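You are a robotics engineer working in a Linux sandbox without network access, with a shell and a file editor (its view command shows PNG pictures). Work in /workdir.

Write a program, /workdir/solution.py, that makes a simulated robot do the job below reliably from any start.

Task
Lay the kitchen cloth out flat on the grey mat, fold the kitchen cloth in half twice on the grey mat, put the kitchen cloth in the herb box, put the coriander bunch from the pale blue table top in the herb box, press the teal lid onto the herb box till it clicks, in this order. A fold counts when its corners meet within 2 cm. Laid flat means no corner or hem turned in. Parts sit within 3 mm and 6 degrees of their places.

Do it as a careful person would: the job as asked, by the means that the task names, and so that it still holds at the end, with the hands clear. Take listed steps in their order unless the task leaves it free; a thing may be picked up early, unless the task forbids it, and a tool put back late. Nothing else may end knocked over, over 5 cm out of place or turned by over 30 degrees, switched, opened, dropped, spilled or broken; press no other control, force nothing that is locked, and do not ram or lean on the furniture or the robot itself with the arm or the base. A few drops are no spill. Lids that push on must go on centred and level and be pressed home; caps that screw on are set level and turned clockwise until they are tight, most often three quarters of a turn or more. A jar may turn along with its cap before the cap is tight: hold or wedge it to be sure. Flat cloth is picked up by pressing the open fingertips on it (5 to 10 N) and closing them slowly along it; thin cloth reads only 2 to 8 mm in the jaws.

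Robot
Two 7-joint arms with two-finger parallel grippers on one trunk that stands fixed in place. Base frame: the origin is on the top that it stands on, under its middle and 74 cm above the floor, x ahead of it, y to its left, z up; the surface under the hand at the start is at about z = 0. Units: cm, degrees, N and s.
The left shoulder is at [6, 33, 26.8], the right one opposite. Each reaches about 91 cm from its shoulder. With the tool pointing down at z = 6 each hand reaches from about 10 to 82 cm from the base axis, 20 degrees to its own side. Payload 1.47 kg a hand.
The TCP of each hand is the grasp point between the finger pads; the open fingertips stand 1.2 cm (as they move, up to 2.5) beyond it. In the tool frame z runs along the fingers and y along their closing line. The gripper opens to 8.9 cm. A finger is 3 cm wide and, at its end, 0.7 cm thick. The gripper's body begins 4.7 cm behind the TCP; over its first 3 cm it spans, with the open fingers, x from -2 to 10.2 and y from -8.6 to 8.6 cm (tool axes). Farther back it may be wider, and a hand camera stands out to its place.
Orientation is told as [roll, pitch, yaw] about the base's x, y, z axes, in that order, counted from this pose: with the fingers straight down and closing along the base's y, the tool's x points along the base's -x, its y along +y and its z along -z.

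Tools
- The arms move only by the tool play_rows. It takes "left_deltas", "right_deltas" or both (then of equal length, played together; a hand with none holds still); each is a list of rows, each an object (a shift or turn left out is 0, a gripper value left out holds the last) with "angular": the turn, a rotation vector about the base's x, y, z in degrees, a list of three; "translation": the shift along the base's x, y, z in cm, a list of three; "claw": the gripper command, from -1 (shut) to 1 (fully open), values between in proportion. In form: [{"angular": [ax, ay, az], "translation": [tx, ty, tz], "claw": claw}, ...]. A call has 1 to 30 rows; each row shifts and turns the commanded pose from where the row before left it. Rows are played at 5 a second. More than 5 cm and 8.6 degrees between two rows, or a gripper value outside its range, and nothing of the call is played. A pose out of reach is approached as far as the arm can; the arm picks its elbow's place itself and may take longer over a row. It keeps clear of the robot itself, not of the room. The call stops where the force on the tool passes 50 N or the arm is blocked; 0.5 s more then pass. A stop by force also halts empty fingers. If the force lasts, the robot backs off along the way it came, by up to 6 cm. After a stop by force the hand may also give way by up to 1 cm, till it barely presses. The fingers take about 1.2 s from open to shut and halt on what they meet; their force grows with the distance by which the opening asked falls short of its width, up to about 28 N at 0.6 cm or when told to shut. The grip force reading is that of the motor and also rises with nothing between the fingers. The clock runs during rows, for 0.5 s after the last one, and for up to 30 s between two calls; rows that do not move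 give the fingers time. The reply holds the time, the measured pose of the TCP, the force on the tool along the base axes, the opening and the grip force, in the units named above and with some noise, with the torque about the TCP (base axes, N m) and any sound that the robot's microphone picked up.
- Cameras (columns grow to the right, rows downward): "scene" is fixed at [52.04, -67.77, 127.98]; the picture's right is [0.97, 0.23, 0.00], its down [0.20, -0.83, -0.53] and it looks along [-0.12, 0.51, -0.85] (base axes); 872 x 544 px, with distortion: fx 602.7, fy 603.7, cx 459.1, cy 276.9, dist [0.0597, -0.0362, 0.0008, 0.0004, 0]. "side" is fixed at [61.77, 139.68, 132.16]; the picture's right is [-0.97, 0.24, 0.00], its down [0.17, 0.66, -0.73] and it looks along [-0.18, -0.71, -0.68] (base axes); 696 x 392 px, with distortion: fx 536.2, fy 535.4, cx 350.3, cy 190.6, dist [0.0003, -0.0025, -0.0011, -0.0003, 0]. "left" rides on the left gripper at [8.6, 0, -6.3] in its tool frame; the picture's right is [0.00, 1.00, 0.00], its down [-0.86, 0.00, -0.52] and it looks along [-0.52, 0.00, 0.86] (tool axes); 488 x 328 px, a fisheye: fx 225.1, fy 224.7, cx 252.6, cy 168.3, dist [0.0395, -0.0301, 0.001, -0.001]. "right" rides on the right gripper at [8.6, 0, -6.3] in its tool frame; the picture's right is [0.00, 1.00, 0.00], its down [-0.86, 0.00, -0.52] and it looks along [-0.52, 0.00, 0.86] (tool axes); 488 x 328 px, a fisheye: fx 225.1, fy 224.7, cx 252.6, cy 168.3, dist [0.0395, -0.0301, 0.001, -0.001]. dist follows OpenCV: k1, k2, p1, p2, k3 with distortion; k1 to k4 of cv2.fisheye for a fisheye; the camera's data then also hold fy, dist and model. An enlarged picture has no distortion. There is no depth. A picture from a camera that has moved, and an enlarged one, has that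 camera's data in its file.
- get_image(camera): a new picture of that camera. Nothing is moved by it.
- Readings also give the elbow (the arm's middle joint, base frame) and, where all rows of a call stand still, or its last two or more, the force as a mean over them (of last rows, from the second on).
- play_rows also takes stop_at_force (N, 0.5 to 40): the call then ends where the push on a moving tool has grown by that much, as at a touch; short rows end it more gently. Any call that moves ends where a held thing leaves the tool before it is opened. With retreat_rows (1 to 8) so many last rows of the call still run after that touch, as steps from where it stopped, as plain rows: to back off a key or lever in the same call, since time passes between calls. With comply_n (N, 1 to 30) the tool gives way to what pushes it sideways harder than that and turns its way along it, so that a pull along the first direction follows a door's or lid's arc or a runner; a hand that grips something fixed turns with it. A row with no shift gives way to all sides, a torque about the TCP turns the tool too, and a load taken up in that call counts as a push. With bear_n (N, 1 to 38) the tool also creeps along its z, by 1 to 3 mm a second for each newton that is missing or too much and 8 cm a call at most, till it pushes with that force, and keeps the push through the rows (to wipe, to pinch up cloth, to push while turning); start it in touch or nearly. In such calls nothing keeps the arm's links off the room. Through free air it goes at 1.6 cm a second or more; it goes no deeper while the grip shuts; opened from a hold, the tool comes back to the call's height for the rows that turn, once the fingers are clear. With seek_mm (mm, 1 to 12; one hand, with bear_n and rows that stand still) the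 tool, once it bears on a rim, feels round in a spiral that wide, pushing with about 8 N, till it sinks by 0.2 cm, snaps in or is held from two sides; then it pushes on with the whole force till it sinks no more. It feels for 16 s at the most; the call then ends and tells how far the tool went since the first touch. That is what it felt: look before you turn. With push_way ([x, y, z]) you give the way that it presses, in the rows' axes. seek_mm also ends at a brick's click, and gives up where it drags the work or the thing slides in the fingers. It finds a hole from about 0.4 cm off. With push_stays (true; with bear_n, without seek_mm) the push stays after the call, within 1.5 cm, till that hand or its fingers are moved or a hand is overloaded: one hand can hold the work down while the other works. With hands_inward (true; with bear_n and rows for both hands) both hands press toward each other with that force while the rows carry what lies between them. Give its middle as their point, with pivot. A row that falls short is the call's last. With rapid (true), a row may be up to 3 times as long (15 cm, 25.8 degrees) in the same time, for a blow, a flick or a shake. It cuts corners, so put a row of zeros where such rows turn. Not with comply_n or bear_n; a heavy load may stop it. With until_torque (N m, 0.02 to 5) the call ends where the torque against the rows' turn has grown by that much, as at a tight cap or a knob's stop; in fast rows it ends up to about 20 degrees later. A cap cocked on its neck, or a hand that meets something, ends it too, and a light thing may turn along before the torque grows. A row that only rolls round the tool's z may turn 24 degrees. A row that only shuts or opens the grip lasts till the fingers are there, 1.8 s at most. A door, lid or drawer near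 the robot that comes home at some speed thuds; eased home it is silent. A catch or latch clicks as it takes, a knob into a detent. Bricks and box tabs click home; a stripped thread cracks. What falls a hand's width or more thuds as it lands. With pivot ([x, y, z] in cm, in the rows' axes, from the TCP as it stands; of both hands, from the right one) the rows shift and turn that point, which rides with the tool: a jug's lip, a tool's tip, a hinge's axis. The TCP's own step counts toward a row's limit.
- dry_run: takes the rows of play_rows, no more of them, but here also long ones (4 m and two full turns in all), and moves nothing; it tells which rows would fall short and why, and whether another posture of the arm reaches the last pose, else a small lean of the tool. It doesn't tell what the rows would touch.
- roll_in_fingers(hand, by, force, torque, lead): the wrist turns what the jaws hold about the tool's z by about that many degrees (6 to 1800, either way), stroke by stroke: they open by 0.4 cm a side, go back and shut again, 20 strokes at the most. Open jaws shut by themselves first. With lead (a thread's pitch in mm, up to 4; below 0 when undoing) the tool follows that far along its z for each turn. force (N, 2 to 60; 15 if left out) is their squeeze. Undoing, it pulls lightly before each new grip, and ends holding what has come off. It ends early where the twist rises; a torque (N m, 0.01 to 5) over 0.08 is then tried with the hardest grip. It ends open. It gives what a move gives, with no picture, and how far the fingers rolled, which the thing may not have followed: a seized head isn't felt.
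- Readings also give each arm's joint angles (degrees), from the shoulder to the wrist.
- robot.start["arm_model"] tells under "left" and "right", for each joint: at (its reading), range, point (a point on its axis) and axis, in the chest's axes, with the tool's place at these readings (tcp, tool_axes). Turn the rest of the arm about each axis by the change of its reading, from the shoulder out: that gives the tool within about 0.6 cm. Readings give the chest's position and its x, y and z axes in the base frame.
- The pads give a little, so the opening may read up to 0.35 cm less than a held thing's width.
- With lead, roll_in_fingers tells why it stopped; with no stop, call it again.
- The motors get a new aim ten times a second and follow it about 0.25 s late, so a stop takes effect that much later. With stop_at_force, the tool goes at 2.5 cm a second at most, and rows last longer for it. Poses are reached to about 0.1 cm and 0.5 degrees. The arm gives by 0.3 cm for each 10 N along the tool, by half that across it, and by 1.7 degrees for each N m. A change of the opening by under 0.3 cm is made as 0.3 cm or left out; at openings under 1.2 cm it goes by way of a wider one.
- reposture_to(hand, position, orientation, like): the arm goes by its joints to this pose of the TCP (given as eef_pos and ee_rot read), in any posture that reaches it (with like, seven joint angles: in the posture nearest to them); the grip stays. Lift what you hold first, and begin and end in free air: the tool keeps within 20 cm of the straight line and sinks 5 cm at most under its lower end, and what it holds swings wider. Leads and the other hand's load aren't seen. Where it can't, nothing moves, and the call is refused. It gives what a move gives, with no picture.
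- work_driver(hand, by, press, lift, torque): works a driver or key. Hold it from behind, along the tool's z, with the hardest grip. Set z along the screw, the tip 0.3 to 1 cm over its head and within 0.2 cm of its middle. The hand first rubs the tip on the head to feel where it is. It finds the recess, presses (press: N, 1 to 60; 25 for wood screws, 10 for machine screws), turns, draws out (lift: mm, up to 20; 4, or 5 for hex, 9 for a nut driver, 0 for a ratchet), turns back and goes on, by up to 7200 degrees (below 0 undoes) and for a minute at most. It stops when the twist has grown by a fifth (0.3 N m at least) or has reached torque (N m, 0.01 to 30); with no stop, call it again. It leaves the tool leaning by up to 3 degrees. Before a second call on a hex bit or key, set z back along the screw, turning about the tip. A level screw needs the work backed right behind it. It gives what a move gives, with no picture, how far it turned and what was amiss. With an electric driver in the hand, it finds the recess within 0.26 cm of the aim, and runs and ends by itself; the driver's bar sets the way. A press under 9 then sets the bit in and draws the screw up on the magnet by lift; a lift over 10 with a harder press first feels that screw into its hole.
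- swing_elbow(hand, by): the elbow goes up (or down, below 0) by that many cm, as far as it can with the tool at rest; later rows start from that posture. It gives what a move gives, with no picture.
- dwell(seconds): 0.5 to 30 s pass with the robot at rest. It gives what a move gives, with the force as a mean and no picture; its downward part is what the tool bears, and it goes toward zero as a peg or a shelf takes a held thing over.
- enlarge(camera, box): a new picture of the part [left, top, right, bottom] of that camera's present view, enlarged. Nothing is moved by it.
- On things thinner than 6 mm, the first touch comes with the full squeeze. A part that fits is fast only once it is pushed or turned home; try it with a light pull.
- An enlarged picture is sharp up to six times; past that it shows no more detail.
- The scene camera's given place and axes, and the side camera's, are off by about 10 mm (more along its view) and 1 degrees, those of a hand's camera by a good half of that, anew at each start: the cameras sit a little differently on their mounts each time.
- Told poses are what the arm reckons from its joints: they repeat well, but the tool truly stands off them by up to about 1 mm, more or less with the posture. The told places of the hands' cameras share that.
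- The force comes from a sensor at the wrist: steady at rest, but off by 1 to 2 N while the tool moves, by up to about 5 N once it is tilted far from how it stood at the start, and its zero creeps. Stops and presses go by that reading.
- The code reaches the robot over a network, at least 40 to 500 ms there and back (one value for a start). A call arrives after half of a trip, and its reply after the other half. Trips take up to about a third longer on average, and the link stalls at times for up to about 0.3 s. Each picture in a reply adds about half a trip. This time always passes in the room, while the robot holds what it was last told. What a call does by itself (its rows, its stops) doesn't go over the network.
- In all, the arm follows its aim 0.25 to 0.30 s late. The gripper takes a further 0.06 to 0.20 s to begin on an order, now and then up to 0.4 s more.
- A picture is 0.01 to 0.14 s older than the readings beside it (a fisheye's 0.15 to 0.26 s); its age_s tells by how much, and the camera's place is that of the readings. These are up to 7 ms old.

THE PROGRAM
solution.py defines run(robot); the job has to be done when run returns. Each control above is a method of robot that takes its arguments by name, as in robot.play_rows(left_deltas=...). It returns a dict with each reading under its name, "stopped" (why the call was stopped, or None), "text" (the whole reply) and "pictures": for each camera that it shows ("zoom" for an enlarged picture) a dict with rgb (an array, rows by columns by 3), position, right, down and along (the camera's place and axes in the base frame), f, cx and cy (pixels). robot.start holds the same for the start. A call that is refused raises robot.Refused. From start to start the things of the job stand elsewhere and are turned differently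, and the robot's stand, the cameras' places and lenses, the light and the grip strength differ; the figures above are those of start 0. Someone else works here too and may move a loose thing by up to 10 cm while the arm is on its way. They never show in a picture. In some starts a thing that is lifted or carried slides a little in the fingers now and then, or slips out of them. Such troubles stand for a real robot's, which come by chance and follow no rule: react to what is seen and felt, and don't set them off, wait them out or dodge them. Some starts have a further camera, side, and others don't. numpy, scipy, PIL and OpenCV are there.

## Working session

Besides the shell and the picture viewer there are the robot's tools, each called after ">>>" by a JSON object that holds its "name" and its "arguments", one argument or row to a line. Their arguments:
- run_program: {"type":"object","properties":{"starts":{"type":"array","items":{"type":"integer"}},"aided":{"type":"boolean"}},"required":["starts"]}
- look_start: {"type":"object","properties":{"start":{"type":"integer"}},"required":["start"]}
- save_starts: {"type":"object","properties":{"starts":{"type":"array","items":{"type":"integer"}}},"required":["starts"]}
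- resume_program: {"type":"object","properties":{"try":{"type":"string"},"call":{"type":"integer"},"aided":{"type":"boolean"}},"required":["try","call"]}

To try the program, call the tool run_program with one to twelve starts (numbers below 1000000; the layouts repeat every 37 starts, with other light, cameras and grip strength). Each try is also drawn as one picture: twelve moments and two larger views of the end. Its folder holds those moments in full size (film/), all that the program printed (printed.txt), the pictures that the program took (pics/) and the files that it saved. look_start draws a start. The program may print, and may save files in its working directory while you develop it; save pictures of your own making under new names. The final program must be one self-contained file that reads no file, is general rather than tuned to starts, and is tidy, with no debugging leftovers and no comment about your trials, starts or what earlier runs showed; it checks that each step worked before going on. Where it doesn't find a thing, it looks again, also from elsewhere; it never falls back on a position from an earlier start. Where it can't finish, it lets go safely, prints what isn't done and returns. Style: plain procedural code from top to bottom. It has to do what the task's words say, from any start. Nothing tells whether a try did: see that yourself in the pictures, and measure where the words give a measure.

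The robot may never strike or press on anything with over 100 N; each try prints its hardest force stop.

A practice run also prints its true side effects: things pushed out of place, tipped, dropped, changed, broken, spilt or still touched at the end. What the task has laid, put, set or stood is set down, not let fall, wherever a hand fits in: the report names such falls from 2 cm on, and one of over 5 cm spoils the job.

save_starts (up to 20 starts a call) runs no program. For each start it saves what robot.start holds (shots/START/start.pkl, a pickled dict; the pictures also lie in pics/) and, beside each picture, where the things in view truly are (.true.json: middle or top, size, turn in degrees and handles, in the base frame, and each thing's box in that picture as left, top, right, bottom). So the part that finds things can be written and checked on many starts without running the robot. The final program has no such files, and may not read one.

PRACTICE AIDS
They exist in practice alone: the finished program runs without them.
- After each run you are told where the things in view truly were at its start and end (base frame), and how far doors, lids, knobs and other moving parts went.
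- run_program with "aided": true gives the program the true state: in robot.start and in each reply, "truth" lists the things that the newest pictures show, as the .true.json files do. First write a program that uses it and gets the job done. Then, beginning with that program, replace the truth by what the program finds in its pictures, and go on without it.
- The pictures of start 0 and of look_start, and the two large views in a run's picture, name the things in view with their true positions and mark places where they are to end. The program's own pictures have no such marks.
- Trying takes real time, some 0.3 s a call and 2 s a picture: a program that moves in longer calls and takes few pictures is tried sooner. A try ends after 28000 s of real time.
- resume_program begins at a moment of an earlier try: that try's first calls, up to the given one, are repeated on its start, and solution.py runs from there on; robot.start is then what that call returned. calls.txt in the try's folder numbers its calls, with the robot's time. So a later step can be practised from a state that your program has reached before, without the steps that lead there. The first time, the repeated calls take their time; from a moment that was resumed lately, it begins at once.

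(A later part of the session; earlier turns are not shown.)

```bash
cd /workdir; cat dev/core.py
```

```text
import cv2
import numpy as np
from scipy import ndimage, optimize
from scipy.spatial.transform import Rotation

HANDS = ("left", "right")
DOWN = np.diag([-1.0, 1.0, -1.0])
WRIST = 24.7
FULL_WIDTH = 8.9
HAND_BALLS = np.array([[0, 0, 0.5, 2.8], [0, 3, -6, 4.0], [0, -3, -6, 4.0], [8.6, 0, -6.3, 2.8], [-0.5, 0, -12, 5.5],
                       [0, 0, -19, 5.0], [0, 0, -25, 5.5]])
STILL = {"translation": [0.0, 0.0, 0.0]}
now = {}


class Trouble(Exception):
    pass


def unit(v):
    v = np.asarray(v, float)
    return v / max(np.linalg.norm(v), 1e-9)


def heading(v):
    return np.degrees(np.arctan2(v[1], v[0]))


def towards(angle):
    return np.array([np.cos(np.radians(angle)), np.sin(np.radians(angle))])


def wrap(angle, period=360.0):
    return (angle + period / 2) % period - period / 2


def axes_of(pose):
    lean = Rotation.from_rotvec([pose[5], -pose[4], 0], degrees=True)
    return (lean * Rotation.from_euler("z", pose[3], degrees=True)).as_matrix() @ DOWN


def shoulder(hand):
    return np.add(now["model"][hand]["point"][0], now["reading"]["chest position"])


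def bearing(hand, xy):
    return heading(np.asarray(xy[:2]) - shoulder(hand)[:2])


def pose_of(hand):
    reading = now["reading"]
    place = np.array(reading[hand + "_eef_pos"], float)
    turn = Rotation.from_euler("xyz", reading[hand + "_ee_rot"], degrees=True)
    fingers = turn.apply([0, 0, -1.0])
    lean = unit(fingers[:2]) * np.degrees(np.arccos(np.clip(-fingers[2], -1, 1)))
    rest = Rotation.from_rotvec([lean[1], -lean[0], 0], degrees=True).inv() * turn
    yaw = heading(rest.apply([1.0, 0, 0]))
    wrist = reading[hand + "_joint angles"][6] * np.sign(now["model"][hand]["axis"][6][2])
    guess = bearing(hand, place) + wrist - 180
    return np.r_[place, guess + wrap(yaw - guess), lean]


def span(hand, pose):
    fingers = axes_of(pose)[:, 2]
    arm = pose[:3] - WRIST * fingers - shoulder(hand)
    return np.linalg.norm(arm - 7.6 * unit(arm - fingers * (arm @ fingers)))


def aim(hand, xy, z, yaw, lean=(0, 0), period=360.0):
    middle = bearing(hand, xy) - 180
    pose = np.r_[xy[0], xy[1], z, middle + wrap(yaw - middle, period), lean]
    outward = towards(bearing(hand, xy))
    for _ in range(45):
        length = span(hand, pose)
        if 16.5 < length < 61:
            break
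        pose[4:] += outward if length >= 61 else -outward
    return pose


def arm_balls(hand, pose):
    """Balls (x, y, z, radius) that cover the hand and the forearm, with the elbow up."""
    axes, base = axes_of(pose), shoulder(hand)
    arm = pose[:3] - WRIST * axes[:, 2] - base
    wrist = arm - 7.6 * unit(arm - axes[:, 2] * (arm @ axes[:, 2]))
    length = np.linalg.norm(wrist)
    along = np.clip((length ** 2 + 29.8 ** 2 - 35.1 ** 2) / (2 * length), -29.8, 29.8)
    elbow = unit(wrist) * along + unit([0, 0, 1] - unit(wrist) * unit(wrist)[2]) * np.sqrt(29.8 ** 2 - along ** 2)
    forearm = np.c_[base + np.linspace(wrist, elbow, 5), np.full(5, 6.5)]
    return np.vstack([np.c_[pose[:3] + HAND_BALLS[:, :3] @ axes.T, HAND_BALLS[:, 3]], forearm])


def gap_between(first, second):
    return np.min(np.linalg.norm(first[:, None, :3] - second[None, :, :3], axis=2) - first[:, 3:] - second[:, 3])


def clearance(left_poses, right_poses):
    return min(gap_between(arm_balls("left", left), arm_balls("right", right))
               for left, right in zip(left_poses, right_poses))


def strain(hand, pose):
    """How awkward a pose is: 0 for an easy one, 1 and more for one to avoid."""
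    twist = max(0, abs(pose[3] - bearing(hand, pose) + 180) - 100) / 35
    return twist ** 2 + np.abs(axes_of(pose)[2, :2]) @ [1.5, 5]


def raised(pose, z):
    return np.r_[pose[:2], z, pose[3:]]


def claw_for(width):
    return float(np.clip(2 * width / FULL_WIDTH - 1, -1, 1))


def play(rows, **options):
    count = len(next(iter(rows.values())))
    for first in range(0, count, 30):
        part = {hand + "_deltas": steps[first:first + 30] for hand, steps in rows.items()}
        now["reading"] = now["robot"].play_rows(**part, **options)
        if now["reading"]["stopped"]:
            break
    return now["reading"]["stopped"]


def move(paths, speed=24.0, widths=None, **options):
    """Take the hands through their lists of poses in step."""
    count = max(map(len, paths.values()))
    paths = {hand: np.vstack([pose_of(hand), *path, *[path[-1]] * (count - len(path))]) for hand, path in paths.items()}
    legs = np.array([np.diff(path, axis=0) for path in paths.values()])
    turn = np.abs(legs[:, :, 3]) + np.linalg.norm(legs[:, :, 4:], axis=2)
    cost = np.maximum(np.linalg.norm(legs[:, :, :3], axis=2) * 5 / speed, turn / 8.3).max(axis=0)
    marks = np.r_[0, np.cumsum(cost + 1e-6)]
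    ticks = np.linspace(0, marks[-1], int(np.ceil(marks[-1])) + 1)
    poses = {hand: np.stack([np.interp(ticks, marks, column) for column in path.T], axis=1)
             for hand, path in paths.items()}
    both = [poses.get(hand, [pose_of(hand)] * len(ticks)) for hand in HANDS]
    if clearance(*both) < min(0, clearance(both[0][:1], both[1][:1])) - 0.5:
        raise Trouble("the arms are in each other's way")
    rows = {hand: [] for hand in paths}
    for hand in paths:
        for before, after in zip(poses[hand], poses[hand][1:]):
            turn = Rotation.from_matrix(axes_of(after) @ axes_of(before).T).as_rotvec(degrees=True)
            row = {"translation": (after[:3] - before[:3]).tolist(), "angular": turn.tolist()}
            if widths and hand in widths:
                row["claw"] = claw_for(widths[hand])
            rows[hand].append(row)
    stopped = play(rows, **options)
    if stopped and not options and not ("left the tool" in stopped and min(map(width_of, paths)) > 3.5):
        raise Trouble(stopped)


def travel(goals, height=14.0, width=None):
    """Go up to a safe height, across, and down to the goal of each hand."""
    paths = {}
    for hand, goal in goals.items():
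        here = pose_of(hand)
        start = here if here[2] > height else aim(hand, here, height, here[3], here[4:])
        end = goal if goal[2] > height else aim(hand, goal, height, goal[3], goal[4:])
        paths[hand] = [start, *way_round(hand, start, end), goal]
    move(paths, widths=None if width is None else dict.fromkeys(goals, width))


def way_round(hand, start, end):
    """Poses from start to end that keep their distance from the hand's own shoulder."""
    base = shoulder(hand)[:2]
    least = min(24.0, *(np.linalg.norm(pose[:2] - base) for pose in (start, end)))
    poses = np.linspace(start, end, 7)[1:]
    for pose in poses:
        pose[:2] = base + unit(pose[:2] - base) * max(least, np.linalg.norm(pose[:2] - base))
    return poses


def set_jaws(hands, width):
    play({hand: [{"claw": claw_for(width)}] for hand in hands})


def rest(seconds):
    now["reading"] = now["robot"].dwell(seconds=seconds)


def backed(pose, distance):
    return np.r_[pose[:3] - distance * axes_of(pose)[:, 2], pose[3:]]


def width_of(hand):
    return now["reading"][hand + "_width"]


def force_on(hand):
    return np.array(now["reading"][hand + "_wrist_force"])


def joints_for(hand, pose):
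    model = now["model"][hand]
    side = np.sign(model["axis"][0][2])
    angle = bearing(hand, pose)
    return [side * angle, 0, 0, 100, 0, 90, side * (angle - pose[3] - 180)]


def settle_posture(hand, pose):
    angles = Rotation.from_matrix(axes_of(pose) @ DOWN).as_euler("xyz", degrees=True)
    now["reading"] = now["robot"].reposture_to(hand=hand, position=pose[:3].tolist(), orientation=angles.tolist(),
                                               like=[float(a) for a in joints_for(hand, pose)])


def project(picture, points):
    rays = np.asarray(points, float) - picture["position"]
    x, y, z = (rays @ picture[axis] for axis in ("right", "down", "along"))
    if picture.get("model") == "fisheye":
        radius = np.maximum(np.hypot(x, y), 1e-9)
        angle = np.arctan2(radius, z)
        scale = angle * np.polyval([*picture["dist"][3::-1], 1], angle ** 2) / radius
        scale = np.where(angle < 1.15, scale, 1e3)
        u, v = x * scale, y * scale
    else:
        z = np.maximum(z, 1e-3)
        u, v = x / z, y / z
        if picture.get("model") == "radial":
            k1, k2, p1, p2, k3 = picture["dist"]
            r2 = np.minimum(u * u + v * v, 2)
            gain = np.polyval([k3, k2, k1, 1], r2)
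            u, v = u * gain + 2 * p1 * u * v + p2 * (r2 + 2 * u * u), v * gain + p1 * (r2 + 2 * v * v) + 2 * p2 * u * v
    return np.stack([picture["f"] * u + picture["cx"], picture.get("fy", picture["f"]) * v + picture["cy"]], axis=-1)


def snap(camera):
    return now["robot"].get_image(camera=camera)["pictures"][camera]


CAMERA_IN_TOOL = np.array([8.6, 0.0, -6.3])
MAT_SIZE = (39.0, 35.0)
MAT_Z = 0.3


def corrected(picture, error=None):
    error = now["camera_error"][picture["hand"]] if error is None else error
    axes = np.stack([picture["right"], picture["down"], picture["along"]], axis=1)
    turned = axes @ Rotation.from_rotvec(error[3:], degrees=True).as_matrix()
    return dict(picture, position=picture["position"] + axes @ error[:3],
                right=turned[:, 0], down=turned[:, 1], along=turned[:, 2])


def sample(picture, points):
    """Colours at world points, and which of those points the picture shows."""
    pixels = project(picture, points).astype(np.float32)
    u, v = pixels[..., 0], pixels[..., 1]
    height, width = picture["rgb"].shape[:2]
    colours = cv2.remap(picture["rgb"].astype(np.float32), u, v, cv2.INTER_LINEAR, borderMode=cv2.BORDER_REPLICATE)
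    rays = np.asarray(points, float) - picture["position"]
    side, low, deep = (rays @ picture[axis] for axis in ("right", "down", "along"))
    fingers = (low > 0.17 * deep) & (np.abs(side) > 0.3 * deep) | (low > 0.62 * deep)
    return colours, (u > 1) & (u < width - 2) & (v > 1) & (v < height - 2) & ~fingers


def plane_view(picture, centre, half, step, origin, axes):
    """The picture laid out on a square of a plane; rows run along the plane's first axis and columns along its second."""
    ticks = np.arange(-half, half + step / 2, step)
    xy = np.stack(np.meshgrid(centre[0] + ticks, centre[1] + ticks, indexing="ij"), axis=-1)
    colours, seen = sample(picture, origin + xy @ axes)
    return {"rgb": colours, "seen": seen, "xy": xy, "step": step, "picture": picture}


def top_view(picture, centre, half, z, step):
    return plane_view(picture, centre, half, step, np.array([0, 0, z]), np.eye(3)[:2])


def tones(rgb):
    """Log brightness, red over blue, and red over green."""
    logs = np.log(rgb + 8.0)
    return logs.mean(axis=-1), logs[..., 0] - logs[..., 2], logs[..., 0] - logs[..., 1]


def frame_of(angle):
    return np.array([towards(angle), towards(angle + 90)])


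def side_points(size, margin, spacing):
    """Points along the sides of a centred rectangle, their outward normals and the numbers of their sides."""
    points, normals, sides = [], [], []
    for side, normal in enumerate(np.array([[1.0, 0], [0, 1], [-1, 0], [0, -1]])):
        reach = size[1 - side % 2] / 2 - margin
        for along in np.arange(-reach, reach + 1e-6, spacing):
            points.append(normal * size[side % 2] / 2 + along * np.abs(normal[::-1]))
            normals.append(normal)
            sides.append(side)
    return np.array(points), np.array(normals), np.array(sides)


def match_rectangle(view, field, size, gap):
    """The centre, turn and score of the rectangle across whose sides the field falls most evenly."""
    step, best = view["step"], (None, 0.0, -np.inf)
    points, normals, sides = side_points(size, 1.5, 1.5)
    pad = int(np.hypot(*size) / 2 / step + gap / step + 2)
    padded = np.pad(np.where(view["seen"], field, np.nan), pad, constant_values=np.nan).astype(np.float32)
    count = field.shape[0]
    for angle in range(0, 180, 3):
        totals = np.zeros((4, count, count), np.float32)
        inner = np.round((points - gap * normals) @ frame_of(angle) / step).astype(int) + pad
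        outer = np.round((points + gap * normals) @ frame_of(angle) / step).astype(int) + pad
        for (a, b), (c, d), side in zip(inner, outer, sides):
            drop = padded[a:a + count, b:b + count] - padded[c:c + count, d:d + count]
            totals[side] += np.nan_to_num(np.clip(drop, -1, 1)) / np.sum(sides == side)
        score = (totals.mean(axis=0) + totals.min(axis=0)) / 2
        index = np.unravel_index(np.argmax(score), score.shape)
        if score[index] > best[2]:
            best = (view["xy"][index], float(angle), float(score[index]))
    return best


def edge_points(picture, field_of, centre, angle, size, z, reach, least):
    """World points at which the field falls most steeply across the sides of a rectangle, with their sides."""
    points, normals, sides = side_points(size, 2.5, 0.5)
    offsets = np.arange(-reach, reach + 0.01, 0.05)
    lines = centre + (points[:, None] + offsets[None, :, None] * normals[:, None]) @ frame_of(angle)
    colours, seen = sample(picture, np.dstack([lines, np.full(lines.shape[:2], z)]))
    field = ndimage.gaussian_filter1d(field_of(colours), 1.0, axis=0)
    fall = -ndimage.gaussian_filter1d(field, 4.0, axis=1, order=1) * 10
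    peak = fall.argmax(axis=1)
    rows = np.arange(len(peak))
    good = seen.all(axis=1) & (fall[rows, peak] > least) & (peak > 2) & (peak < len(offsets) - 3)
    return np.c_[lines[rows, peak], np.full(len(rows), z)][good], sides[good]


def side_misfit(points, sides, centre, angle, size):
    local = (points[:, :2] - centre) @ frame_of(angle).T
    return local[np.arange(len(sides)), sides % 2] * np.where(sides < 2, 1, -1) - np.asarray(size)[sides % 2] / 2


def softened(misfit, slack):
    """Misfits with the large ones played down, for a fit that stray points do not pull off."""
    return np.sign(misfit) * slack * np.sqrt(np.log1p((misfit / slack) ** 2))


def to_plane(picture, rays, z):
    """Where rays, given in the camera's own axes, meet the plane at height z."""
    ways = rays @ np.stack([picture["right"], picture["down"], picture["along"]])
    return picture["position"] + ways * ((z - picture["position"][2]) / ways[:, 2:])


def rays_to(picture, points):
    return (points - picture["position"]) @ np.stack([picture["right"], picture["down"], picture["along"]], axis=1)


def mat_field(rgb):
    """High on the dark grey of the mat and low on the pale blue around it."""
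    light, warm, _ = tones(rgb)
    return (np.clip(warm, -0.5, 0.4) - light) / 0.25


def spot_mat(picture):
    view = top_view(picture, picture["position"], 60, MAT_Z, 0.8)
    field = cv2.GaussianBlur(mat_field(view["rgb"]), (0, 0), 0.6)
    return match_rectangle(view, field, MAT_SIZE, 1.3)


def calibrate(pictures, centre, angle):
    """Fit the mat's rectangle and the mounting errors of both hand cameras to the mat's edges in several views."""
    spread = np.tile([0.4, 0.4, 0.4, 0.5, 0.5, 0.5], 2)
    values = np.r_[centre, angle, MAT_SIZE, np.zeros(12)]

    def camera(picture, values):
        return corrected(picture, values[5:].reshape(2, 6)[HANDS.index(picture["hand"])])

    def misfit(values, edges, slack):
        off = np.concatenate([side_misfit(to_plane(camera(picture, values), rays, MAT_Z), sides, values[:2], values[2],
                                          values[3:5]) for picture, rays, sides in edges])
        return np.r_[softened(off, slack), 0.3 * values[5:] / spread, values[3:5] - MAT_SIZE]

    for reach, slack in ((3.0, 0.5), (1.4, 0.15), (0.8, 0.08)):
        edges = []
        for picture in pictures:
            view = camera(picture, values)
            points, sides = edge_points(view, mat_field, values[:2], values[2], values[3:5], MAT_Z, reach, 0.3)
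            edges.append((picture, rays_to(view, points), sides))
        fit = optimize.least_squares(misfit, values, args=(edges, slack), x_scale="jac")
        values = fit.x
    now["camera_error"] = dict(zip(HANDS, values[5:].reshape(2, 6)))
    return {"centre": values[:2], "angle": values[2], "size": values[3:5], "misfit": np.median(np.abs(fit.fun))}


def view_pose(hand, xy, height, yaw=180.0, lean=15.0):
    """A pose of the hand, as near as the arm gets, with its camera at this height over the place."""
    tilt = -lean * towards(yaw)
    offset = axes_of(np.r_[0, 0, 0, yaw, tilt]) @ CAMERA_IN_TOOL
    place = np.asarray(xy[:2]) - offset[:2]
    radius = np.linalg.norm(place - shoulder(hand)[:2])
    place = place + towards(bearing(hand, place)) * (np.clip(radius, 21, 68) - radius)
    return aim(hand, place, height - offset[2], yaw, tilt)


def shoot(hand, centre=None, half=None, z=0.0):
    """A picture from the hand's camera: all of its view, or enlarged on a square of the table."""
    if centre is None:
        return dict(snap(hand), hand=hand)
    pose = pose_of(hand)
    axes = axes_of(pose)
    lens = dict(now["lenses"][hand], position=pose[:3] + axes @ CAMERA_IN_TOOL, right=axes[:, 1],
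                down=axes @ [-0.856, 0, -0.516], along=axes @ [-0.516, 0, 0.856])
    ring = [[*(np.asarray(centre[:2]) + 1.05 * half * towards(angle)), z] for angle in range(0, 360, 15)]
    pixels = np.clip(project(lens, ring), 0, lens["rgb"].shape[1::-1])
    box = [int(v) for v in (*pixels.min(axis=0), *pixels.max(axis=0))]
    return dict(now["robot"].enlarge(camera=hand, box=box)["pictures"]["zoom"], hand=hand)


def park_pose(hand):
    """A place for the idle hand, high beside the mat."""
    middle = now["mat"]["centre"][1]
    return aim(hand, [36, max(middle + 36, 42) if hand == "left" else min(middle - 36, -10)], 33, -180)


def other(hand):
    return HANDS[1 - HANDS.index(hand)]


def look(hand, centre, half, z=MAT_Z, height=38.0, yaw=180.0):
    """Park the other hand, bring this one over the place and take an enlarged picture of it."""
    goals = {other(hand): park_pose(other(hand)), hand: view_pose(hand, centre, height, yaw)}
    try:
        travel(goals, width=FULL_WIDTH)
    except Trouble:
        for name, goal in goals.items():
            travel({name: goal})
    return shoot(hand, centre, half, z)


def survey():
    """Bring both arms into a posture with the elbows up, find the mat and true up the hand cameras on its edges."""
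    pictures = []
    for hand, y in (("left", 42), ("right", -10)):
        settle_posture(hand, aim(hand, [40, y], 45, -180, (20, 0)))
    for hand in HANDS:
        pictures.append(shoot(hand))
    centre, angle, score = max(map(spot_mat, pictures), key=lambda found: found[2])
    now["mat"] = {"centre": centre}
    views = []
    for hand in HANDS:
        middle = bearing(hand, centre) - 180
        for turn, height in ((-100, 36), (0, 38), (100, 32)):
            views.append(look(hand, centre, 28, height=height, yaw=middle + turn))
    now["mat"] = calibrate(pictures + views, centre, angle)
    return pictures
```

```bash
cd /workdir; cat dev/cloth.py
```

```text
import itertools
from core import *

CLOTH_SIZE = (32.5, 25.5)
DIAGONAL = 41.4
CHECK = 4.0
PINCH = 6.5
INWARD = {"left": -1.0, "right": 1.0}
FACING = {"left": -270.0, "right": -90.0}


def tidied(mask, radius):
    disc = cv2.getStructuringElement(cv2.MORPH_ELLIPSE, (2 * int(radius) + 1,) * 2)
    return cv2.morphologyEx(cv2.morphologyEx(mask.astype(np.uint8), cv2.MORPH_CLOSE, disc), cv2.MORPH_OPEN, disc) > 0


def cloth_mask(view):
    rgb = cv2.GaussianBlur(view["rgb"], (0, 0), 0.08 / view["step"] + 0.3)
    light, warm, red = tones(rgb)
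    plain = view["seen"] & (warm < 0.35) & (light > 4)
    warm, red = warm - np.percentile(warm[plain], 75), red - np.percentile(red[plain], 75)
    checks = (red > 0.62) & view["seen"] & (light > 3.4)
    near = ndimage.distance_transform_edt(~checks) * view["step"] < 3.6
    mask = (warm > 0.33) & (red > 0.08) & near & view["seen"]
    labels, count = ndimage.label(tidied(mask, 0.3 / view["step"]))
    if not count:
        return None
    index = np.arange(1, count + 1)
    mix = np.minimum(ndimage.sum(checks, labels, index), ndimage.sum(red < 0.5, labels, index))
    if mix.max() * view["step"] ** 2 < 8:
        return None
    return ndimage.binary_fill_holes(labels == index[mix.argmax()])


def outline_of(view, mask):
    """The mask's outline as world points 0.1 cm apart, counter-clockwise."""
    contours, _ = cv2.findContours(mask.astype(np.uint8), cv2.RETR_EXTERNAL, cv2.CHAIN_APPROX_NONE)
    pixels = max(contours, key=len)[:, 0]
    points = ndimage.gaussian_filter1d(view["xy"][pixels[:, 1], pixels[:, 0]], 1.5, axis=0, mode="wrap")
    if cv2.contourArea(points.astype(np.float32), oriented=True) < 0:
        points = points[::-1]
    run = np.r_[0, np.cumsum(np.linalg.norm(np.diff(points, axis=0), axis=1))]
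    return np.stack([np.interp(np.arange(0, run[-1], 0.1), run, column) for column in points.T], axis=1)


def cross(a, b):
    return a[..., 0] * b[..., 1] - a[..., 1] * b[..., 0]


def find_tips(view, mask, outline):
    """The outline's convex tips; 'clean' tells how much each looks like one bare corner of the cloth."""
    ahead, behind = np.roll(outline, -25, axis=0) - outline, np.roll(outline, 25, axis=0) - outline
    opening = np.degrees(np.arctan2(cross(ahead, behind), np.sum(ahead * behind, axis=1))) % 360
    peaks = np.flatnonzero((opening < 145) & (opening == ndimage.minimum_filter1d(opening, 35, mode="wrap")))
    red = ndimage.gaussian_filter(tones(view["rgb"])[2], 0.2 / view["step"])
    slope = np.gradient(red, axis=0) + 1j * np.gradient(red, axis=1)
    inside = ndimage.distance_transform_edt(mask) * view["step"] > 0.55
    tips = []
    for peak in peaks:
        sides, rough = [], 0.0
        for way in (1, -1):
            points = outline[(peak + way * np.arange(6, 42)) % len(outline)]
            _, spread, axes = np.linalg.svd(points - points.mean(axis=0), full_matrices=False)
            sides.append(axes[0] * np.sign(axes[0] @ (points[-1] - points[0])))
            rough = max(rough, spread[1] / 6)
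        angle = (heading(sides[1]) - heading(sides[0])) % 360
        inward = towards(heading(sides[0]) + angle / 2)
        patch = slope[inside & (np.linalg.norm(view["xy"] - outline[peak], axis=-1) < 6)]
        grain = np.sum(patch ** 4 / (np.abs(patch) ** 2 + 1e-12)) / (np.sum(np.abs(patch) ** 2) + 1e-9)
        aligned = -np.real(grain * np.exp(-4j * np.radians(heading(inward))))
        clean = np.clip(aligned / 0.6, 0, 1) * np.exp(-((angle - 87) / 28) ** 2 - (rough / 0.25) ** 2)
        tips.append({"at": outline[peak], "inward": inward, "sides": sides, "angle": angle, "clean": clean,
                     "aligned": aligned, "rough": rough})
    return tips


def check_runs_on(view, tip, size=12.0):
    """How well the check pattern at a tip carries on into the cloth, as it does where no other layer covers it."""
    red = ndimage.gaussian_filter(tones(view["rgb"])[2], 0.15 / view["step"])
    ticks = np.arange(0.6, 0.6 + size, 0.25)
    blocks = round(size / CHECK)
    best = -1.0
    for first, second, scale in itertools.product(range(-12, 13, 3), range(-12, 13, 3), (0.95, 1.0, 1.05)):
        axes = np.array([towards(heading(tip["inward"]) + angle) for angle in (first - 45, second + 45)])
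        points = tip["at"] + scale * np.stack(np.meshgrid(ticks, ticks, indexing="ij"), axis=-1) @ axes
        patch = ndimage.map_coordinates(red, np.moveaxis(points - view["xy"][0, 0], -1, 0) / view["step"], order=1)
        wave = np.exp(2j * np.pi * ticks / CHECK)
        waves = np.array([(patch * along).reshape(blocks, -1, blocks, len(ticks) // blocks).mean(axis=(1, 3))
                          for along in (wave[:, None], wave[None])])
        waves = waves / np.maximum(np.abs(waves), 0.06)
        best = max(best, np.real(waves * np.conj(waves[:, :1, :1])).min(axis=0).mean())
    return best


def read_cloth(view):
    mask = cloth_mask(view)
    if mask is None:
        return None
    outline = outline_of(view, mask)
    centre, size, angle = cv2.minAreaRect(outline.astype(np.float32))
    if size[0] < size[1]:
        size, angle = size[::-1], angle + 90
    whole = not np.any(ndimage.binary_dilation(mask, iterations=3) & ~ndimage.binary_erosion(view["seen"]))
    return {"view": view, "mask": mask, "outline": outline, "tips": find_tips(view, mask, outline), "whole": whole,
            "area": mask.sum() * view["step"] ** 2, "centre": np.array(centre), "size": np.array(size), "angle": angle}


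def fit_sides(outline, centre, angle, size):
    """The four straight sides that follow most of an outline, and how far the outline stays from each corner."""
    def misfit(values, stiffness):
        corners = values.reshape(4, 2)
        sides = np.roll(corners, -1, axis=0) - corners
        ways = sides / np.linalg.norm(sides, axis=1, keepdims=True)
        outside = cross(outline[::4, None] - corners, ways).max(axis=1)
        return np.r_[softened(outside, 0.25), stiffness * (sides[0] + sides[2]), 0.1 * stiffness * sides[0] @ ways[1]]

    corners = centre + (np.array([[1, 1], [-1, 1], [-1, -1], [1, -1]]) * size / 2) @ frame_of(angle)
    for stiffness in (3.0, 0.2):
        corners = optimize.least_squares(misfit, corners.ravel(), args=(stiffness,)).x.reshape(4, 2)
    long, short = corners[[0, 3]].mean(axis=0) - corners[1:3].mean(axis=0), corners[:2].mean(axis=0) - corners[2:].mean(axis=0)
    return {"centre": corners.mean(axis=0), "angle": heading(long), "size": np.linalg.norm([long, short], axis=1),
            "corners": corners, "diagonals": np.linalg.norm(corners[:2] - corners[2:], axis=1),
            "gaps": np.linalg.norm(outline[None] - corners[:, None], axis=2).min(axis=1)}


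def cloth_places(pictures):
    """Where wide pictures show the cloth."""
    shapes = [read_cloth(top_view(corrected(picture), now["mat"]["centre"] + [0, 12], 42, 1.0, 0.25)) for picture in pictures]
    return [shape["centre"] for shape in shapes if shape and shape["area"] > 60]


def see_cloth(guess, half=26.0, z=0.6):
    """The cloth's shape as seen from above; the search widens if it is not where it was expected."""
    middle = now["mat"]["centre"]
    elsewhere = [middle + [-8, 32], middle, middle + [8, 30], middle + [-6, -12]]
    for _ in range(7):
        picture = corrected(look("left", guess, half, z))
        shape = read_cloth(top_view(picture, guess, half, z, 0.12))
        if shape and shape["whole"]:
            return dict(shape, box=fit_sides(shape["outline"], shape["centre"], shape["angle"], shape["size"]))
        places = cloth_places([shoot("left")]) or [elsewhere[0]]
        guess, half, elsewhere = places[0], 27.0, elsewhere[1:] + elsewhere[:1]
    raise Trouble("the cloth is not to be seen")


def ground_at(xy):
    mat = now["mat"]
    return MAT_Z * np.all(np.abs((xy - mat["centre"]) @ frame_of(mat["angle"]).T) < mat["size"] / 2)


def finger_reach(width):
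    """How far the fingertips stand beyond the grasp point."""
    return 2.5 - 1.3 * (width / FULL_WIDTH) ** 1.5


def grip_pose(hand, xy, yaw, width, period=180.0, lean=(0, 0)):
    """The pose in which the fingertips, opened this wide, just meet the cloth at this place."""
    pose = aim(hand, xy, 3.0, yaw, lean, period)
    axes = axes_of(pose)
    height = ground_at(xy) + 0.2 + np.abs(axes[2, :2]) @ [1.5, width / 2 + 0.7]
    pose[:3] = np.r_[xy, height] - finger_reach(width) * axes[:, 2]
    return pose


def come_down(poses, width):
    travel({hand: raised(pose, pose[2] + 3.5) for hand, pose in poses.items()}, height=10, width=width)
    move({hand: [pose] for hand, pose in poses.items()}, speed=8)


def pinch(grips, width):
    """Press the open fingertips on the cloth and close them along it."""
    come_down(grips, width)
    play({hand: [STILL] * 2 for hand in grips}, bear_n=10)
    rows = [{"claw": claw_for(step), "translation": [0, 0, 0.001]} for step in np.linspace(width, 0, 7)[1:]]
    play(dict.fromkeys(grips, rows + [STILL]), bear_n=10)
    need_hold(grips)


def spread(ways, width, pull=0.0):
    """With the shut fingertips pressed on the cloth, draw one the given way; the other follows by the pull only."""
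    steps = np.linspace(0, width, 10)
    play({hand: [STILL] * 2 for hand in ways}, bear_n=8)
    play({hand: [{"claw": claw_for(after), "translation": [*(((after - before) / 2 + pull / 9) * way),
                                                            finger_reach(after) - finger_reach(before)]}
                 for before, after in zip(steps, steps[1:])] + [STILL] for hand, way in ways.items()}, bear_n=10)


def holds(hand):
    return 0.015 < width_of(hand) < 3.5


def need_hold(hands):
    if not all(holds(hand) for hand in hands):
        raise Trouble("the cloth is not in the fingers")


def let_go(hands, width=4.4):
    set_jaws(hands, width)
    move({hand: [backed(pose_of(hand), 8)] for hand in hands})


def put_cloth_down():
    """Bring whatever the hands still hold of the cloth down on to the mat, and let go of it."""
    holders = [hand for hand in HANDS if holds(hand)]
    for hand in HANDS:
        if hand not in holders:
            let_go([hand], FULL_WIDTH)
            travel({hand: park_pose(hand)})
    middle = now["mat"]["centre"]
    if any(pose_of(hand)[2] > 6 for hand in holders):
        gap = max(hand_gap(), 26) if len(holders) == 2 else 0
        yaws = {hand: pose_of(hand)[3] for hand in HANDS}
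        steps = [pair_poses(middle + [shift, 0], gap, 0, z, yaws) for shift, z in ((-6, 24), (6, 5))]
        move({hand: [step[hand] for step in steps] for hand in holders}, speed=15)
    if holders:
        let_go(holders)


def pair_poses(middle, gap, turn, z, yaws, lean=(0, 0)):
    """Poses of both hands, a gap apart on a line turned so far from the y axis."""
    half = gap / 2 * towards(90 + turn)
    return {"left": aim("left", middle + half, z, yaws["left"] + turn, lean),
            "right": aim("right", middle - half, z, yaws["right"] + turn, lean)}


def through(steps):
    return {hand: [step[hand] for step in steps] for hand in HANDS}


def pick_up(shape):
    """Pinch the cloth near a tip of its outline with the left hand, and lift it."""
    def grip_at(tip):
        return grip_pose("left", tip["at"] + 3 * tip["inward"], heading(tip["inward"]), 5.0)

    def cost(tip):
        return strain("left", grip_at(tip)) - tip["clean"] - np.linalg.norm(tip["at"] - shape["centre"]) / 12

    grip = grip_at(min(shape["tips"], key=cost))
    pinch({"left": grip}, 5.0)
    top = hang_pose("left")
    move({"left": [aim("left", grip, 18, grip[3]), aim("left", (2 * grip[:2] + top[:2]) / 3, 42, grip[3])]})


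def hang_place():
    return np.array([35.0, np.clip(now["mat"]["centre"][1], 6, 30)])


def hang_pose(hand, shift=0.0, z=57.0, twist=0.0):
    pose = aim(hand, hang_place() + [7, 0], 57, FACING[hand] - INWARD[hand] * twist, (0, 40 * INWARD[hand]))
    return pose + [shift - 7, 0, z - 57, 0, 0, 0]


def side_pose(hand, point, back):
    """The hand held level with its camera on top, pointing at a point from this far back."""
    way = 105 * INWARD[hand]
    return backed(np.r_[point, way - 180, 88 * towards(way)], back)


def hanging_tips(views, index):
    """The downward tips of the hanging cloth in one view; the other views show what lies behind it."""
    logs = [np.log(cv2.GaussianBlur(view["rgb"], (0, 0), 1.0) + 8) for view in views]
    warm = [log[..., 0] - log[..., 2] for log in logs]
    change = np.min([np.abs(logs[index] - log).max(axis=-1) for log in logs if log is not logs[index]], axis=0)
    view = views[index]
    plain = np.median(np.min(warm, axis=0)[view["seen"]])
    mask = (warm[index] - np.min(warm, axis=0) > 0.22) | (change > 0.15) & (warm[index] > plain + 0.6)
    labels, count = ndimage.label(tidied(mask & view["seen"], 0.15 / view["step"]))
    if not count:
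        return []
    mask = ndimage.binary_fill_holes(labels == 1 + np.bincount(labels.ravel())[1:].argmax())
    if mask.sum() * view["step"] ** 2 < 10:
        return []
    tips = [tip for tip in find_tips(view, mask, outline_of(view, mask)) if tip["inward"][1] > 0.2]
    return sorted(tips, key=lambda tip: tip["at"][1])[:4]


def meeting_point(starts, ends):
    """The point nearest to several rays, and its greatest distance from them."""
    across = np.array([np.eye(3) - np.outer(unit(end - start), unit(end - start)) for start, end in zip(starts, ends)])
    point = np.linalg.solve(across.sum(axis=0), np.einsum("nij,nj->i", across, starts))
    return point, np.linalg.norm(np.einsum("nij,nj->ni", across, point - starts), axis=1).max()


def lowest_tip(pictures, shifts, origin, axes):
    """The lowest tip of the cloth, from pictures with the cloth shifted along x, and the way from it into the cloth."""
    views = [plane_view(picture, [0, 30], 26, 0.12, origin, axes) for picture in pictures]
    offsets = np.outer(shifts, [1.0, 0, 0])
    found = []
    for tips in itertools.product(*(hanging_tips(views, index) for index in range(len(views)))):
        point, miss = meeting_point(pictures[0]["position"] - offsets,
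                                    origin + np.array([tip["at"] for tip in tips]) @ axes - offsets)
        if miss < 1.0 and np.linalg.norm((point - origin)[:2]) < 15 and point[2] > 5:
            found.append((point[2] + 6 * miss, point, unit(sum(tip["inward"] for tip in tips)) @ axes))
    return min(found, key=lambda entry: entry[0])[1:] if found else None


def watch_pose(hand):
    return side_pose(hand, np.r_[hang_place(), 29], 20)


def find_lowest(taker, height, twist):
    """Show the hanging cloth to the other hand's camera, lower each time, till its lowest tip is found."""
    holder, watch = other(taker), watch_pose(taker)
    move({taker: [watch], holder: [hang_pose(holder, -7, height, twist)]}, speed=20, widths={taker: FULL_WIDTH})
    if now["reading"][taker + "_elbow"][2] < 48:
        now["reading"] = now["robot"].swing_elbow(hand=taker, by=30)
    for drop, shifts in ((0, (-7, 0, 7)), (5, (7, 0, -7)), (13, (-7, 0, 7))):
        pictures = []
        for shift in shifts:
            if pictures or drop:
                move({holder: [hang_pose(holder, shift, height - drop, twist)]}, speed=7)
            rest(2.0 if pictures else 3.5)
            pictures.append(corrected(shoot(taker)))
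        found = lowest_tip(pictures, shifts, np.r_[hang_place(), 0], np.array([axes_of(watch)[:, 1], [0, 0, 1]]))
        if found:
            return found[0] - hang_pose(holder, 0, height - drop)[:3], found[1]
    raise Trouble("no tip of the hanging cloth is to be seen")


def take_lowest(taker, depth, height, twist):
    """Let the cloth hang from the other hand and take its lowest tip this deep; tells how long it hung."""
    holder = other(taker)
    drop, inward = find_lowest(taker, height, twist)
    top = hang_pose(holder, np.clip(2 - drop[0], -7, 7), min(57, 23 - drop[2]), twist)
    point = top[:3] + drop + depth * inward
    move({holder: [top], taker: [side_pose(taker, point, 14)]}, speed=7)
    rest(1.5)
    move({taker: [side_pose(taker, point, 1)]}, speed=10)
    set_jaws([taker], 0)
    return np.linalg.norm(drop)


def hand_gap():
    return np.linalg.norm(pose_of("left")[:3] - pose_of("right")[:3])


def swing_round(stations, gap):
    """Take both hands through pairs of poses while they keep this gap, so that the cloth between them stays slack."""
    steps, before = [], {hand: pose_of(hand) for hand in HANDS}
    for after in stations:
        for share in np.linspace(0, 1, 7)[1:]:
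            step = {hand: before[hand] + share * (after[hand] - before[hand]) for hand in HANDS}
            line = step["left"][:3] - step["right"][:3]
            for hand in HANDS:
                step[hand][:3] -= INWARD[hand] * (gap * unit(line) - line) / 2
            steps.append(step)
        before = after
    move(through(steps), speed=15)


def hand_over(taker):
    """Swing the hand that took the lowest tip up beside the other one, which then lets the cloth fall straight."""
    holder, gap = other(taker), max(hand_gap() - 3, 21)
    level = {hand: aim(hand, hang_place() - [0, INWARD[hand] * gap / 2], 42, FACING[hand], (0, 40 * INWARD[hand]))
             for hand in HANDS}
    top = hang_pose(taker, -3, 56)
    beside = aim(holder, top[:2] - [0, INWARD[holder] * 0.9 * gap], 56 - 0.43 * gap, FACING[holder], (0, 35 * INWARD[holder]))
    swing_round([level, {taker: top, holder: beside}], gap)
    set_jaws([holder], FULL_WIDTH)
    move({holder: [backed(pose_of(holder), 8)]})


def stretch(middle, gap, z, yaws):
    """Draw the hands apart in small steps until the cloth between them is taut; gives the gap that just spans it."""
    def pull():
        return (force_on("right")[1] - force_on("left")[1]) / 2

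    slack = pull()
    for _ in range(10):
        gap += 0.9
        move(through([pair_poses(middle, gap, 0, z, yaws)]), speed=4)
        need_hold(HANDS)
        if pull() - slack > 0.7:
            return gap - 0.2 - (pull() - slack) / 3
    return gap


def hold_diagonal(holder, passes):
    """Pass the cloth from hand to hand by its lowest tip until the hands hold opposite corners."""
    depth, misses = 1.8, 0
    while misses < 3 and passes < 5:
        taker = other(holder)
        length = take_lowest(taker, depth, 55 if passes else 49, (0, 50, -25)[misses])
        need_hold([holder])
        if not holds(taker) or passes and width_of(taker) > 0.6 and not misses:
            depth, misses = 0.9 if holds(taker) else 2.3, misses + 1
            let_go([taker], FULL_WIDTH)
        elif passes and length > 32.5:
            return
        else:
            hand_over(taker)
            holder, passes, depth, misses = taker, passes + 1, 1.8, 0
    raise Trouble("the cloth does not come to hang from one corner")


def lay_triangle(free):
    """Trail the cloth, held by its diagonal, on to the mat; one hand lets go and finds the tip of the upper half."""
    middle, gap = now["mat"]["centre"] + [0, 2], hand_gap()
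    swing_round([pair_poses(middle - [8, 0], gap - 3, 0, 29, FACING)], gap - 3)
    slope = ((-15, 27), (-9, 22), (2, 10), (8, 5.5), (13, 5))
    move(through([pair_poses(middle + [x, 0], gap + 3.3, 0, z, FACING) for x, z in slope]), speed=15)
    let_go([free])
    travel({free: view_pose(free, middle - [0, 9 * INWARD[free]], 36, -180 + 60 * INWARD[free])})
    view = top_view(corrected(shoot(free, middle + [2, 0], 17)), middle + [2, 0], 19, 0.7, 0.12)
    shape = read_cloth(view)
    tips = [dict(tip, upper=check_runs_on(view, tip)) for tip in (shape["tips"] if shape else [])
            if tip["inward"][0] > 0.5 and abs(tip["at"][1] - middle[1]) < 14 and 50 < tip["angle"] < 130]
    tips.sort(key=lambda tip: -tip["upper"])
    if tips and tips[0]["upper"] > min(0.85, tips[1]["upper"] + 0.4 if tips[1:] else 1):
        return tips[0]
    return None


def corner_grips(hand, tip):
    """The two poses, half a turn apart, for a pinch along the diagonal at a corner."""
    return [grip_pose(hand, tip["at"] + 4.6 * tip["inward"], heading(tip["inward"]) + turn, PINCH, 360) for turn in (90, -90)]


def plan_lay(grips, pinching, way):
    """How to hang the cloth from a long edge and trail it over the mat, this way along x; some grips are yet to be made."""
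    middle, line = now["mat"]["centre"], grips["left"][:2] - grips["right"][:2]
    centre, turn = grips["right"][:2] + line / 2, wrap(heading(line) - 90)
    middle = middle + [0, sum(INWARD[hand] * 1.5 for hand in pinching)]
    gap = min(np.linalg.norm(line) - 1.5, CLOTH_SIZE[0] - 4 - 3 * len(pinching))
    start, end = middle + [1.5 - 20.5 * way, 0], middle + [8.5 * way, 0]
    yaws = {hand: grips[hand][3] - turn * (hand in pinching) for hand in HANDS}
    lift = [{hand: aim(hand, centre + share * (start - centre) - INWARD[hand] * gap / 2 * towards(90 + turn * (1 - share)),
                       z, yaws[hand] + (1 - share) * (grips[hand][3] - yaws[hand]), (1 - share) * grips[hand][4:])
             for hand in HANDS} for share, z in ((0.05, 10), (0.3, 18), (0.5, 23), (0.75, 26), (1, 27))]
    paths = through([grips, *lift, pair_poses(end, gap, 0, 3, yaws)])
    cost = abs(turn) / 150 + sum(strain(hand, path[0]) + 0.5 * strain(hand, path[-1]) for hand, path in paths.items())
    jump = max(np.abs(np.diff(path, axis=0)[:, 3]).max() for path in paths.values())
    if jump > 120 or clearance(*paths.values()) < 0:
        cost = np.inf
    return {"grips": {hand: grips[hand] for hand in pinching}, "lift": lift, "yaws": yaws, "start": start, "end": end,
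            "gap": gap, "cost": cost}


def lay_cloth(plan):
    """Pinch up, hang and trail the cloth; the fingers open along the pinched corners, which smooths them out again."""
    start, end, yaws = plan["start"], plan["end"], plan["yaws"]
    way = unit(end - start)
    pinch(plan["grips"], PINCH)
    move(through(plan["lift"]), speed=15)
    gap = stretch(start, plan["gap"], 27, yaws)
    slope = ((start + 5 * way, 22), (end - 7 * way, 7), (end - 3 * way, 4.6))
    steps = [pair_poses(place, gap, 0, z, yaws) for place, z in slope]
    landings = {hand: grip_pose(hand, end - [0, INWARD[hand] * gap / 2], yaws[hand], 0, 360) for hand in HANDS}
    move(through(steps + [landings]), speed=15)
    closing = {hand: unit(axes_of(landings[hand])[:2, 1]) for hand in plan["grips"]}
    spread({hand: line * np.sign(line @ (way - [0, INWARD[hand]])) for hand, line in closing.items()}, PINCH + 1)
    let_go(HANDS, PINCH + 1)


def open_out(shape):
    """Get the corners of a long edge of the heap into the hands, by way of its diagonal, and lay it out from them."""
    pick_up(shape)
    holder, passes, free = "left", 0, "left"
    for _ in range(5):
        hold_diagonal(holder, passes)
        tip = lay_triangle(free)
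        holder, passes, held = other(free), 1, pose_of(other(free))
        if tip and (tip["at"][1] - now["mat"]["centre"][1] - 2) * INWARD[free] < 0:
            plan = min((plan_lay({holder: held, free: grip}, [free], -1) for grip in corner_grips(free, tip)),
                       key=lambda plan: plan["cost"])
            if plan["cost"] < 8:
                return lay_cloth(plan)
        move({holder: [raised(held, 22), aim(holder, (held[:2] + 2 * hang_place()) / 3, 46, held[3])], free: [park_pose(free)]})
        if tip:
            free = holder
    raise Trouble("no corner of the cloth comes to lie bare")


def best_edge(shape):
    """The best plan to lay the cloth anew, with the same face up, from the bare corners of a long edge; None if there is none."""
    best, most = None, 0.0
    for tips, way in itertools.product(itertools.permutations(shape["tips"], 2), (-1, 1)):
        line = tips[0]["at"] - tips[1]["at"]
        clean = min(0.4, *(tip["clean"] for tip in tips))
        slant = max(abs(wrap(heading(tip["inward"]) - heading(line) - way * angle)) for tip, angle in zip(tips, (135, 45)))
        if abs(np.linalg.norm(line) - CLOTH_SIZE[0] + 1) > 2.5 or slant > 25 or clean < 0.08:
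            continue
        for grips in itertools.product(*map(corner_grips, HANDS, tips)):
            plan = plan_lay(dict(zip(HANDS, grips)), HANDS, way)
            merit = clean / (1 + plan["cost"] / 2)
            if plan["cost"] < 6 and merit > most:
                best, most = plan, merit
    return best


def lies_open(shape, slack):
    """Whether the cloth lies spread out on the mat, with its long side along y and its size right within the slack."""
    box, mat = shape["box"], now["mat"]
    inside = np.abs((box["corners"] - mat["centre"]) @ frame_of(mat["angle"]).T) < mat["size"] / 2 + 0.3
    return (np.all(np.abs(box["size"] - CLOTH_SIZE) < slack + 0.2) and shape["area"] > np.prod(np.subtract(CLOTH_SIZE, slack))
            and inside.all() and abs(wrap(box["angle"] - 90, 180)) < 15)


def pull_corners(box, first):
    """Smooth two opposite corners outward, and draw the diagonal between them out to its length."""
    corners = dict(zip(HANDS, sorted(box["corners"][first::2], key=lambda corner: -corner[1])))
    frame = frame_of(box["angle"])
    ways = {hand: unit(np.sign((corner - box["centre"]) @ frame.T) @ frame) for hand, corner in corners.items()}
    come_down({hand: grip_pose(hand, corners[hand] - 6 * way, heading(way) - 90, 0) for hand, way in ways.items()}, 0)
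    spread(ways, 6.0, np.clip(DIAGONAL + 0.2 - box["diagonals"][first], 0, 3.5) / 2)
    let_go(HANDS, 6.0)


def flatten(guess):
    """Work the cloth out until it lies flat and square on the mat; gives its shape."""
    lays = pulls = 0
    for _ in range(24):
        shape = see_cloth(guess)
        box, guess = shape["box"], now["mat"]["centre"]
        faults = DIAGONAL - box["diagonals"] + np.maximum(box["gaps"][:2], box["gaps"][2:])
        if lies_open(shape, 0.5) and box["gaps"].max() < 1.0 and np.ptp(box["diagonals"]) < 0.5 + 0.15 * pulls:
            return shape
        try:
            if lies_open(shape, 3.0) and box["gaps"].max() < 5 and pulls < 5:
                pulls += 1
                pull_corners(box, faults.argmax())
                continue
            plan = best_edge(shape) if lays < 2 else None
            lays, pulls = lays + 1 if plan else 0, 0
            lay_cloth(plan) if plan else open_out(shape)
        except Trouble:
            put_cloth_down()
    raise Trouble("the cloth does not come to lie flat")
```

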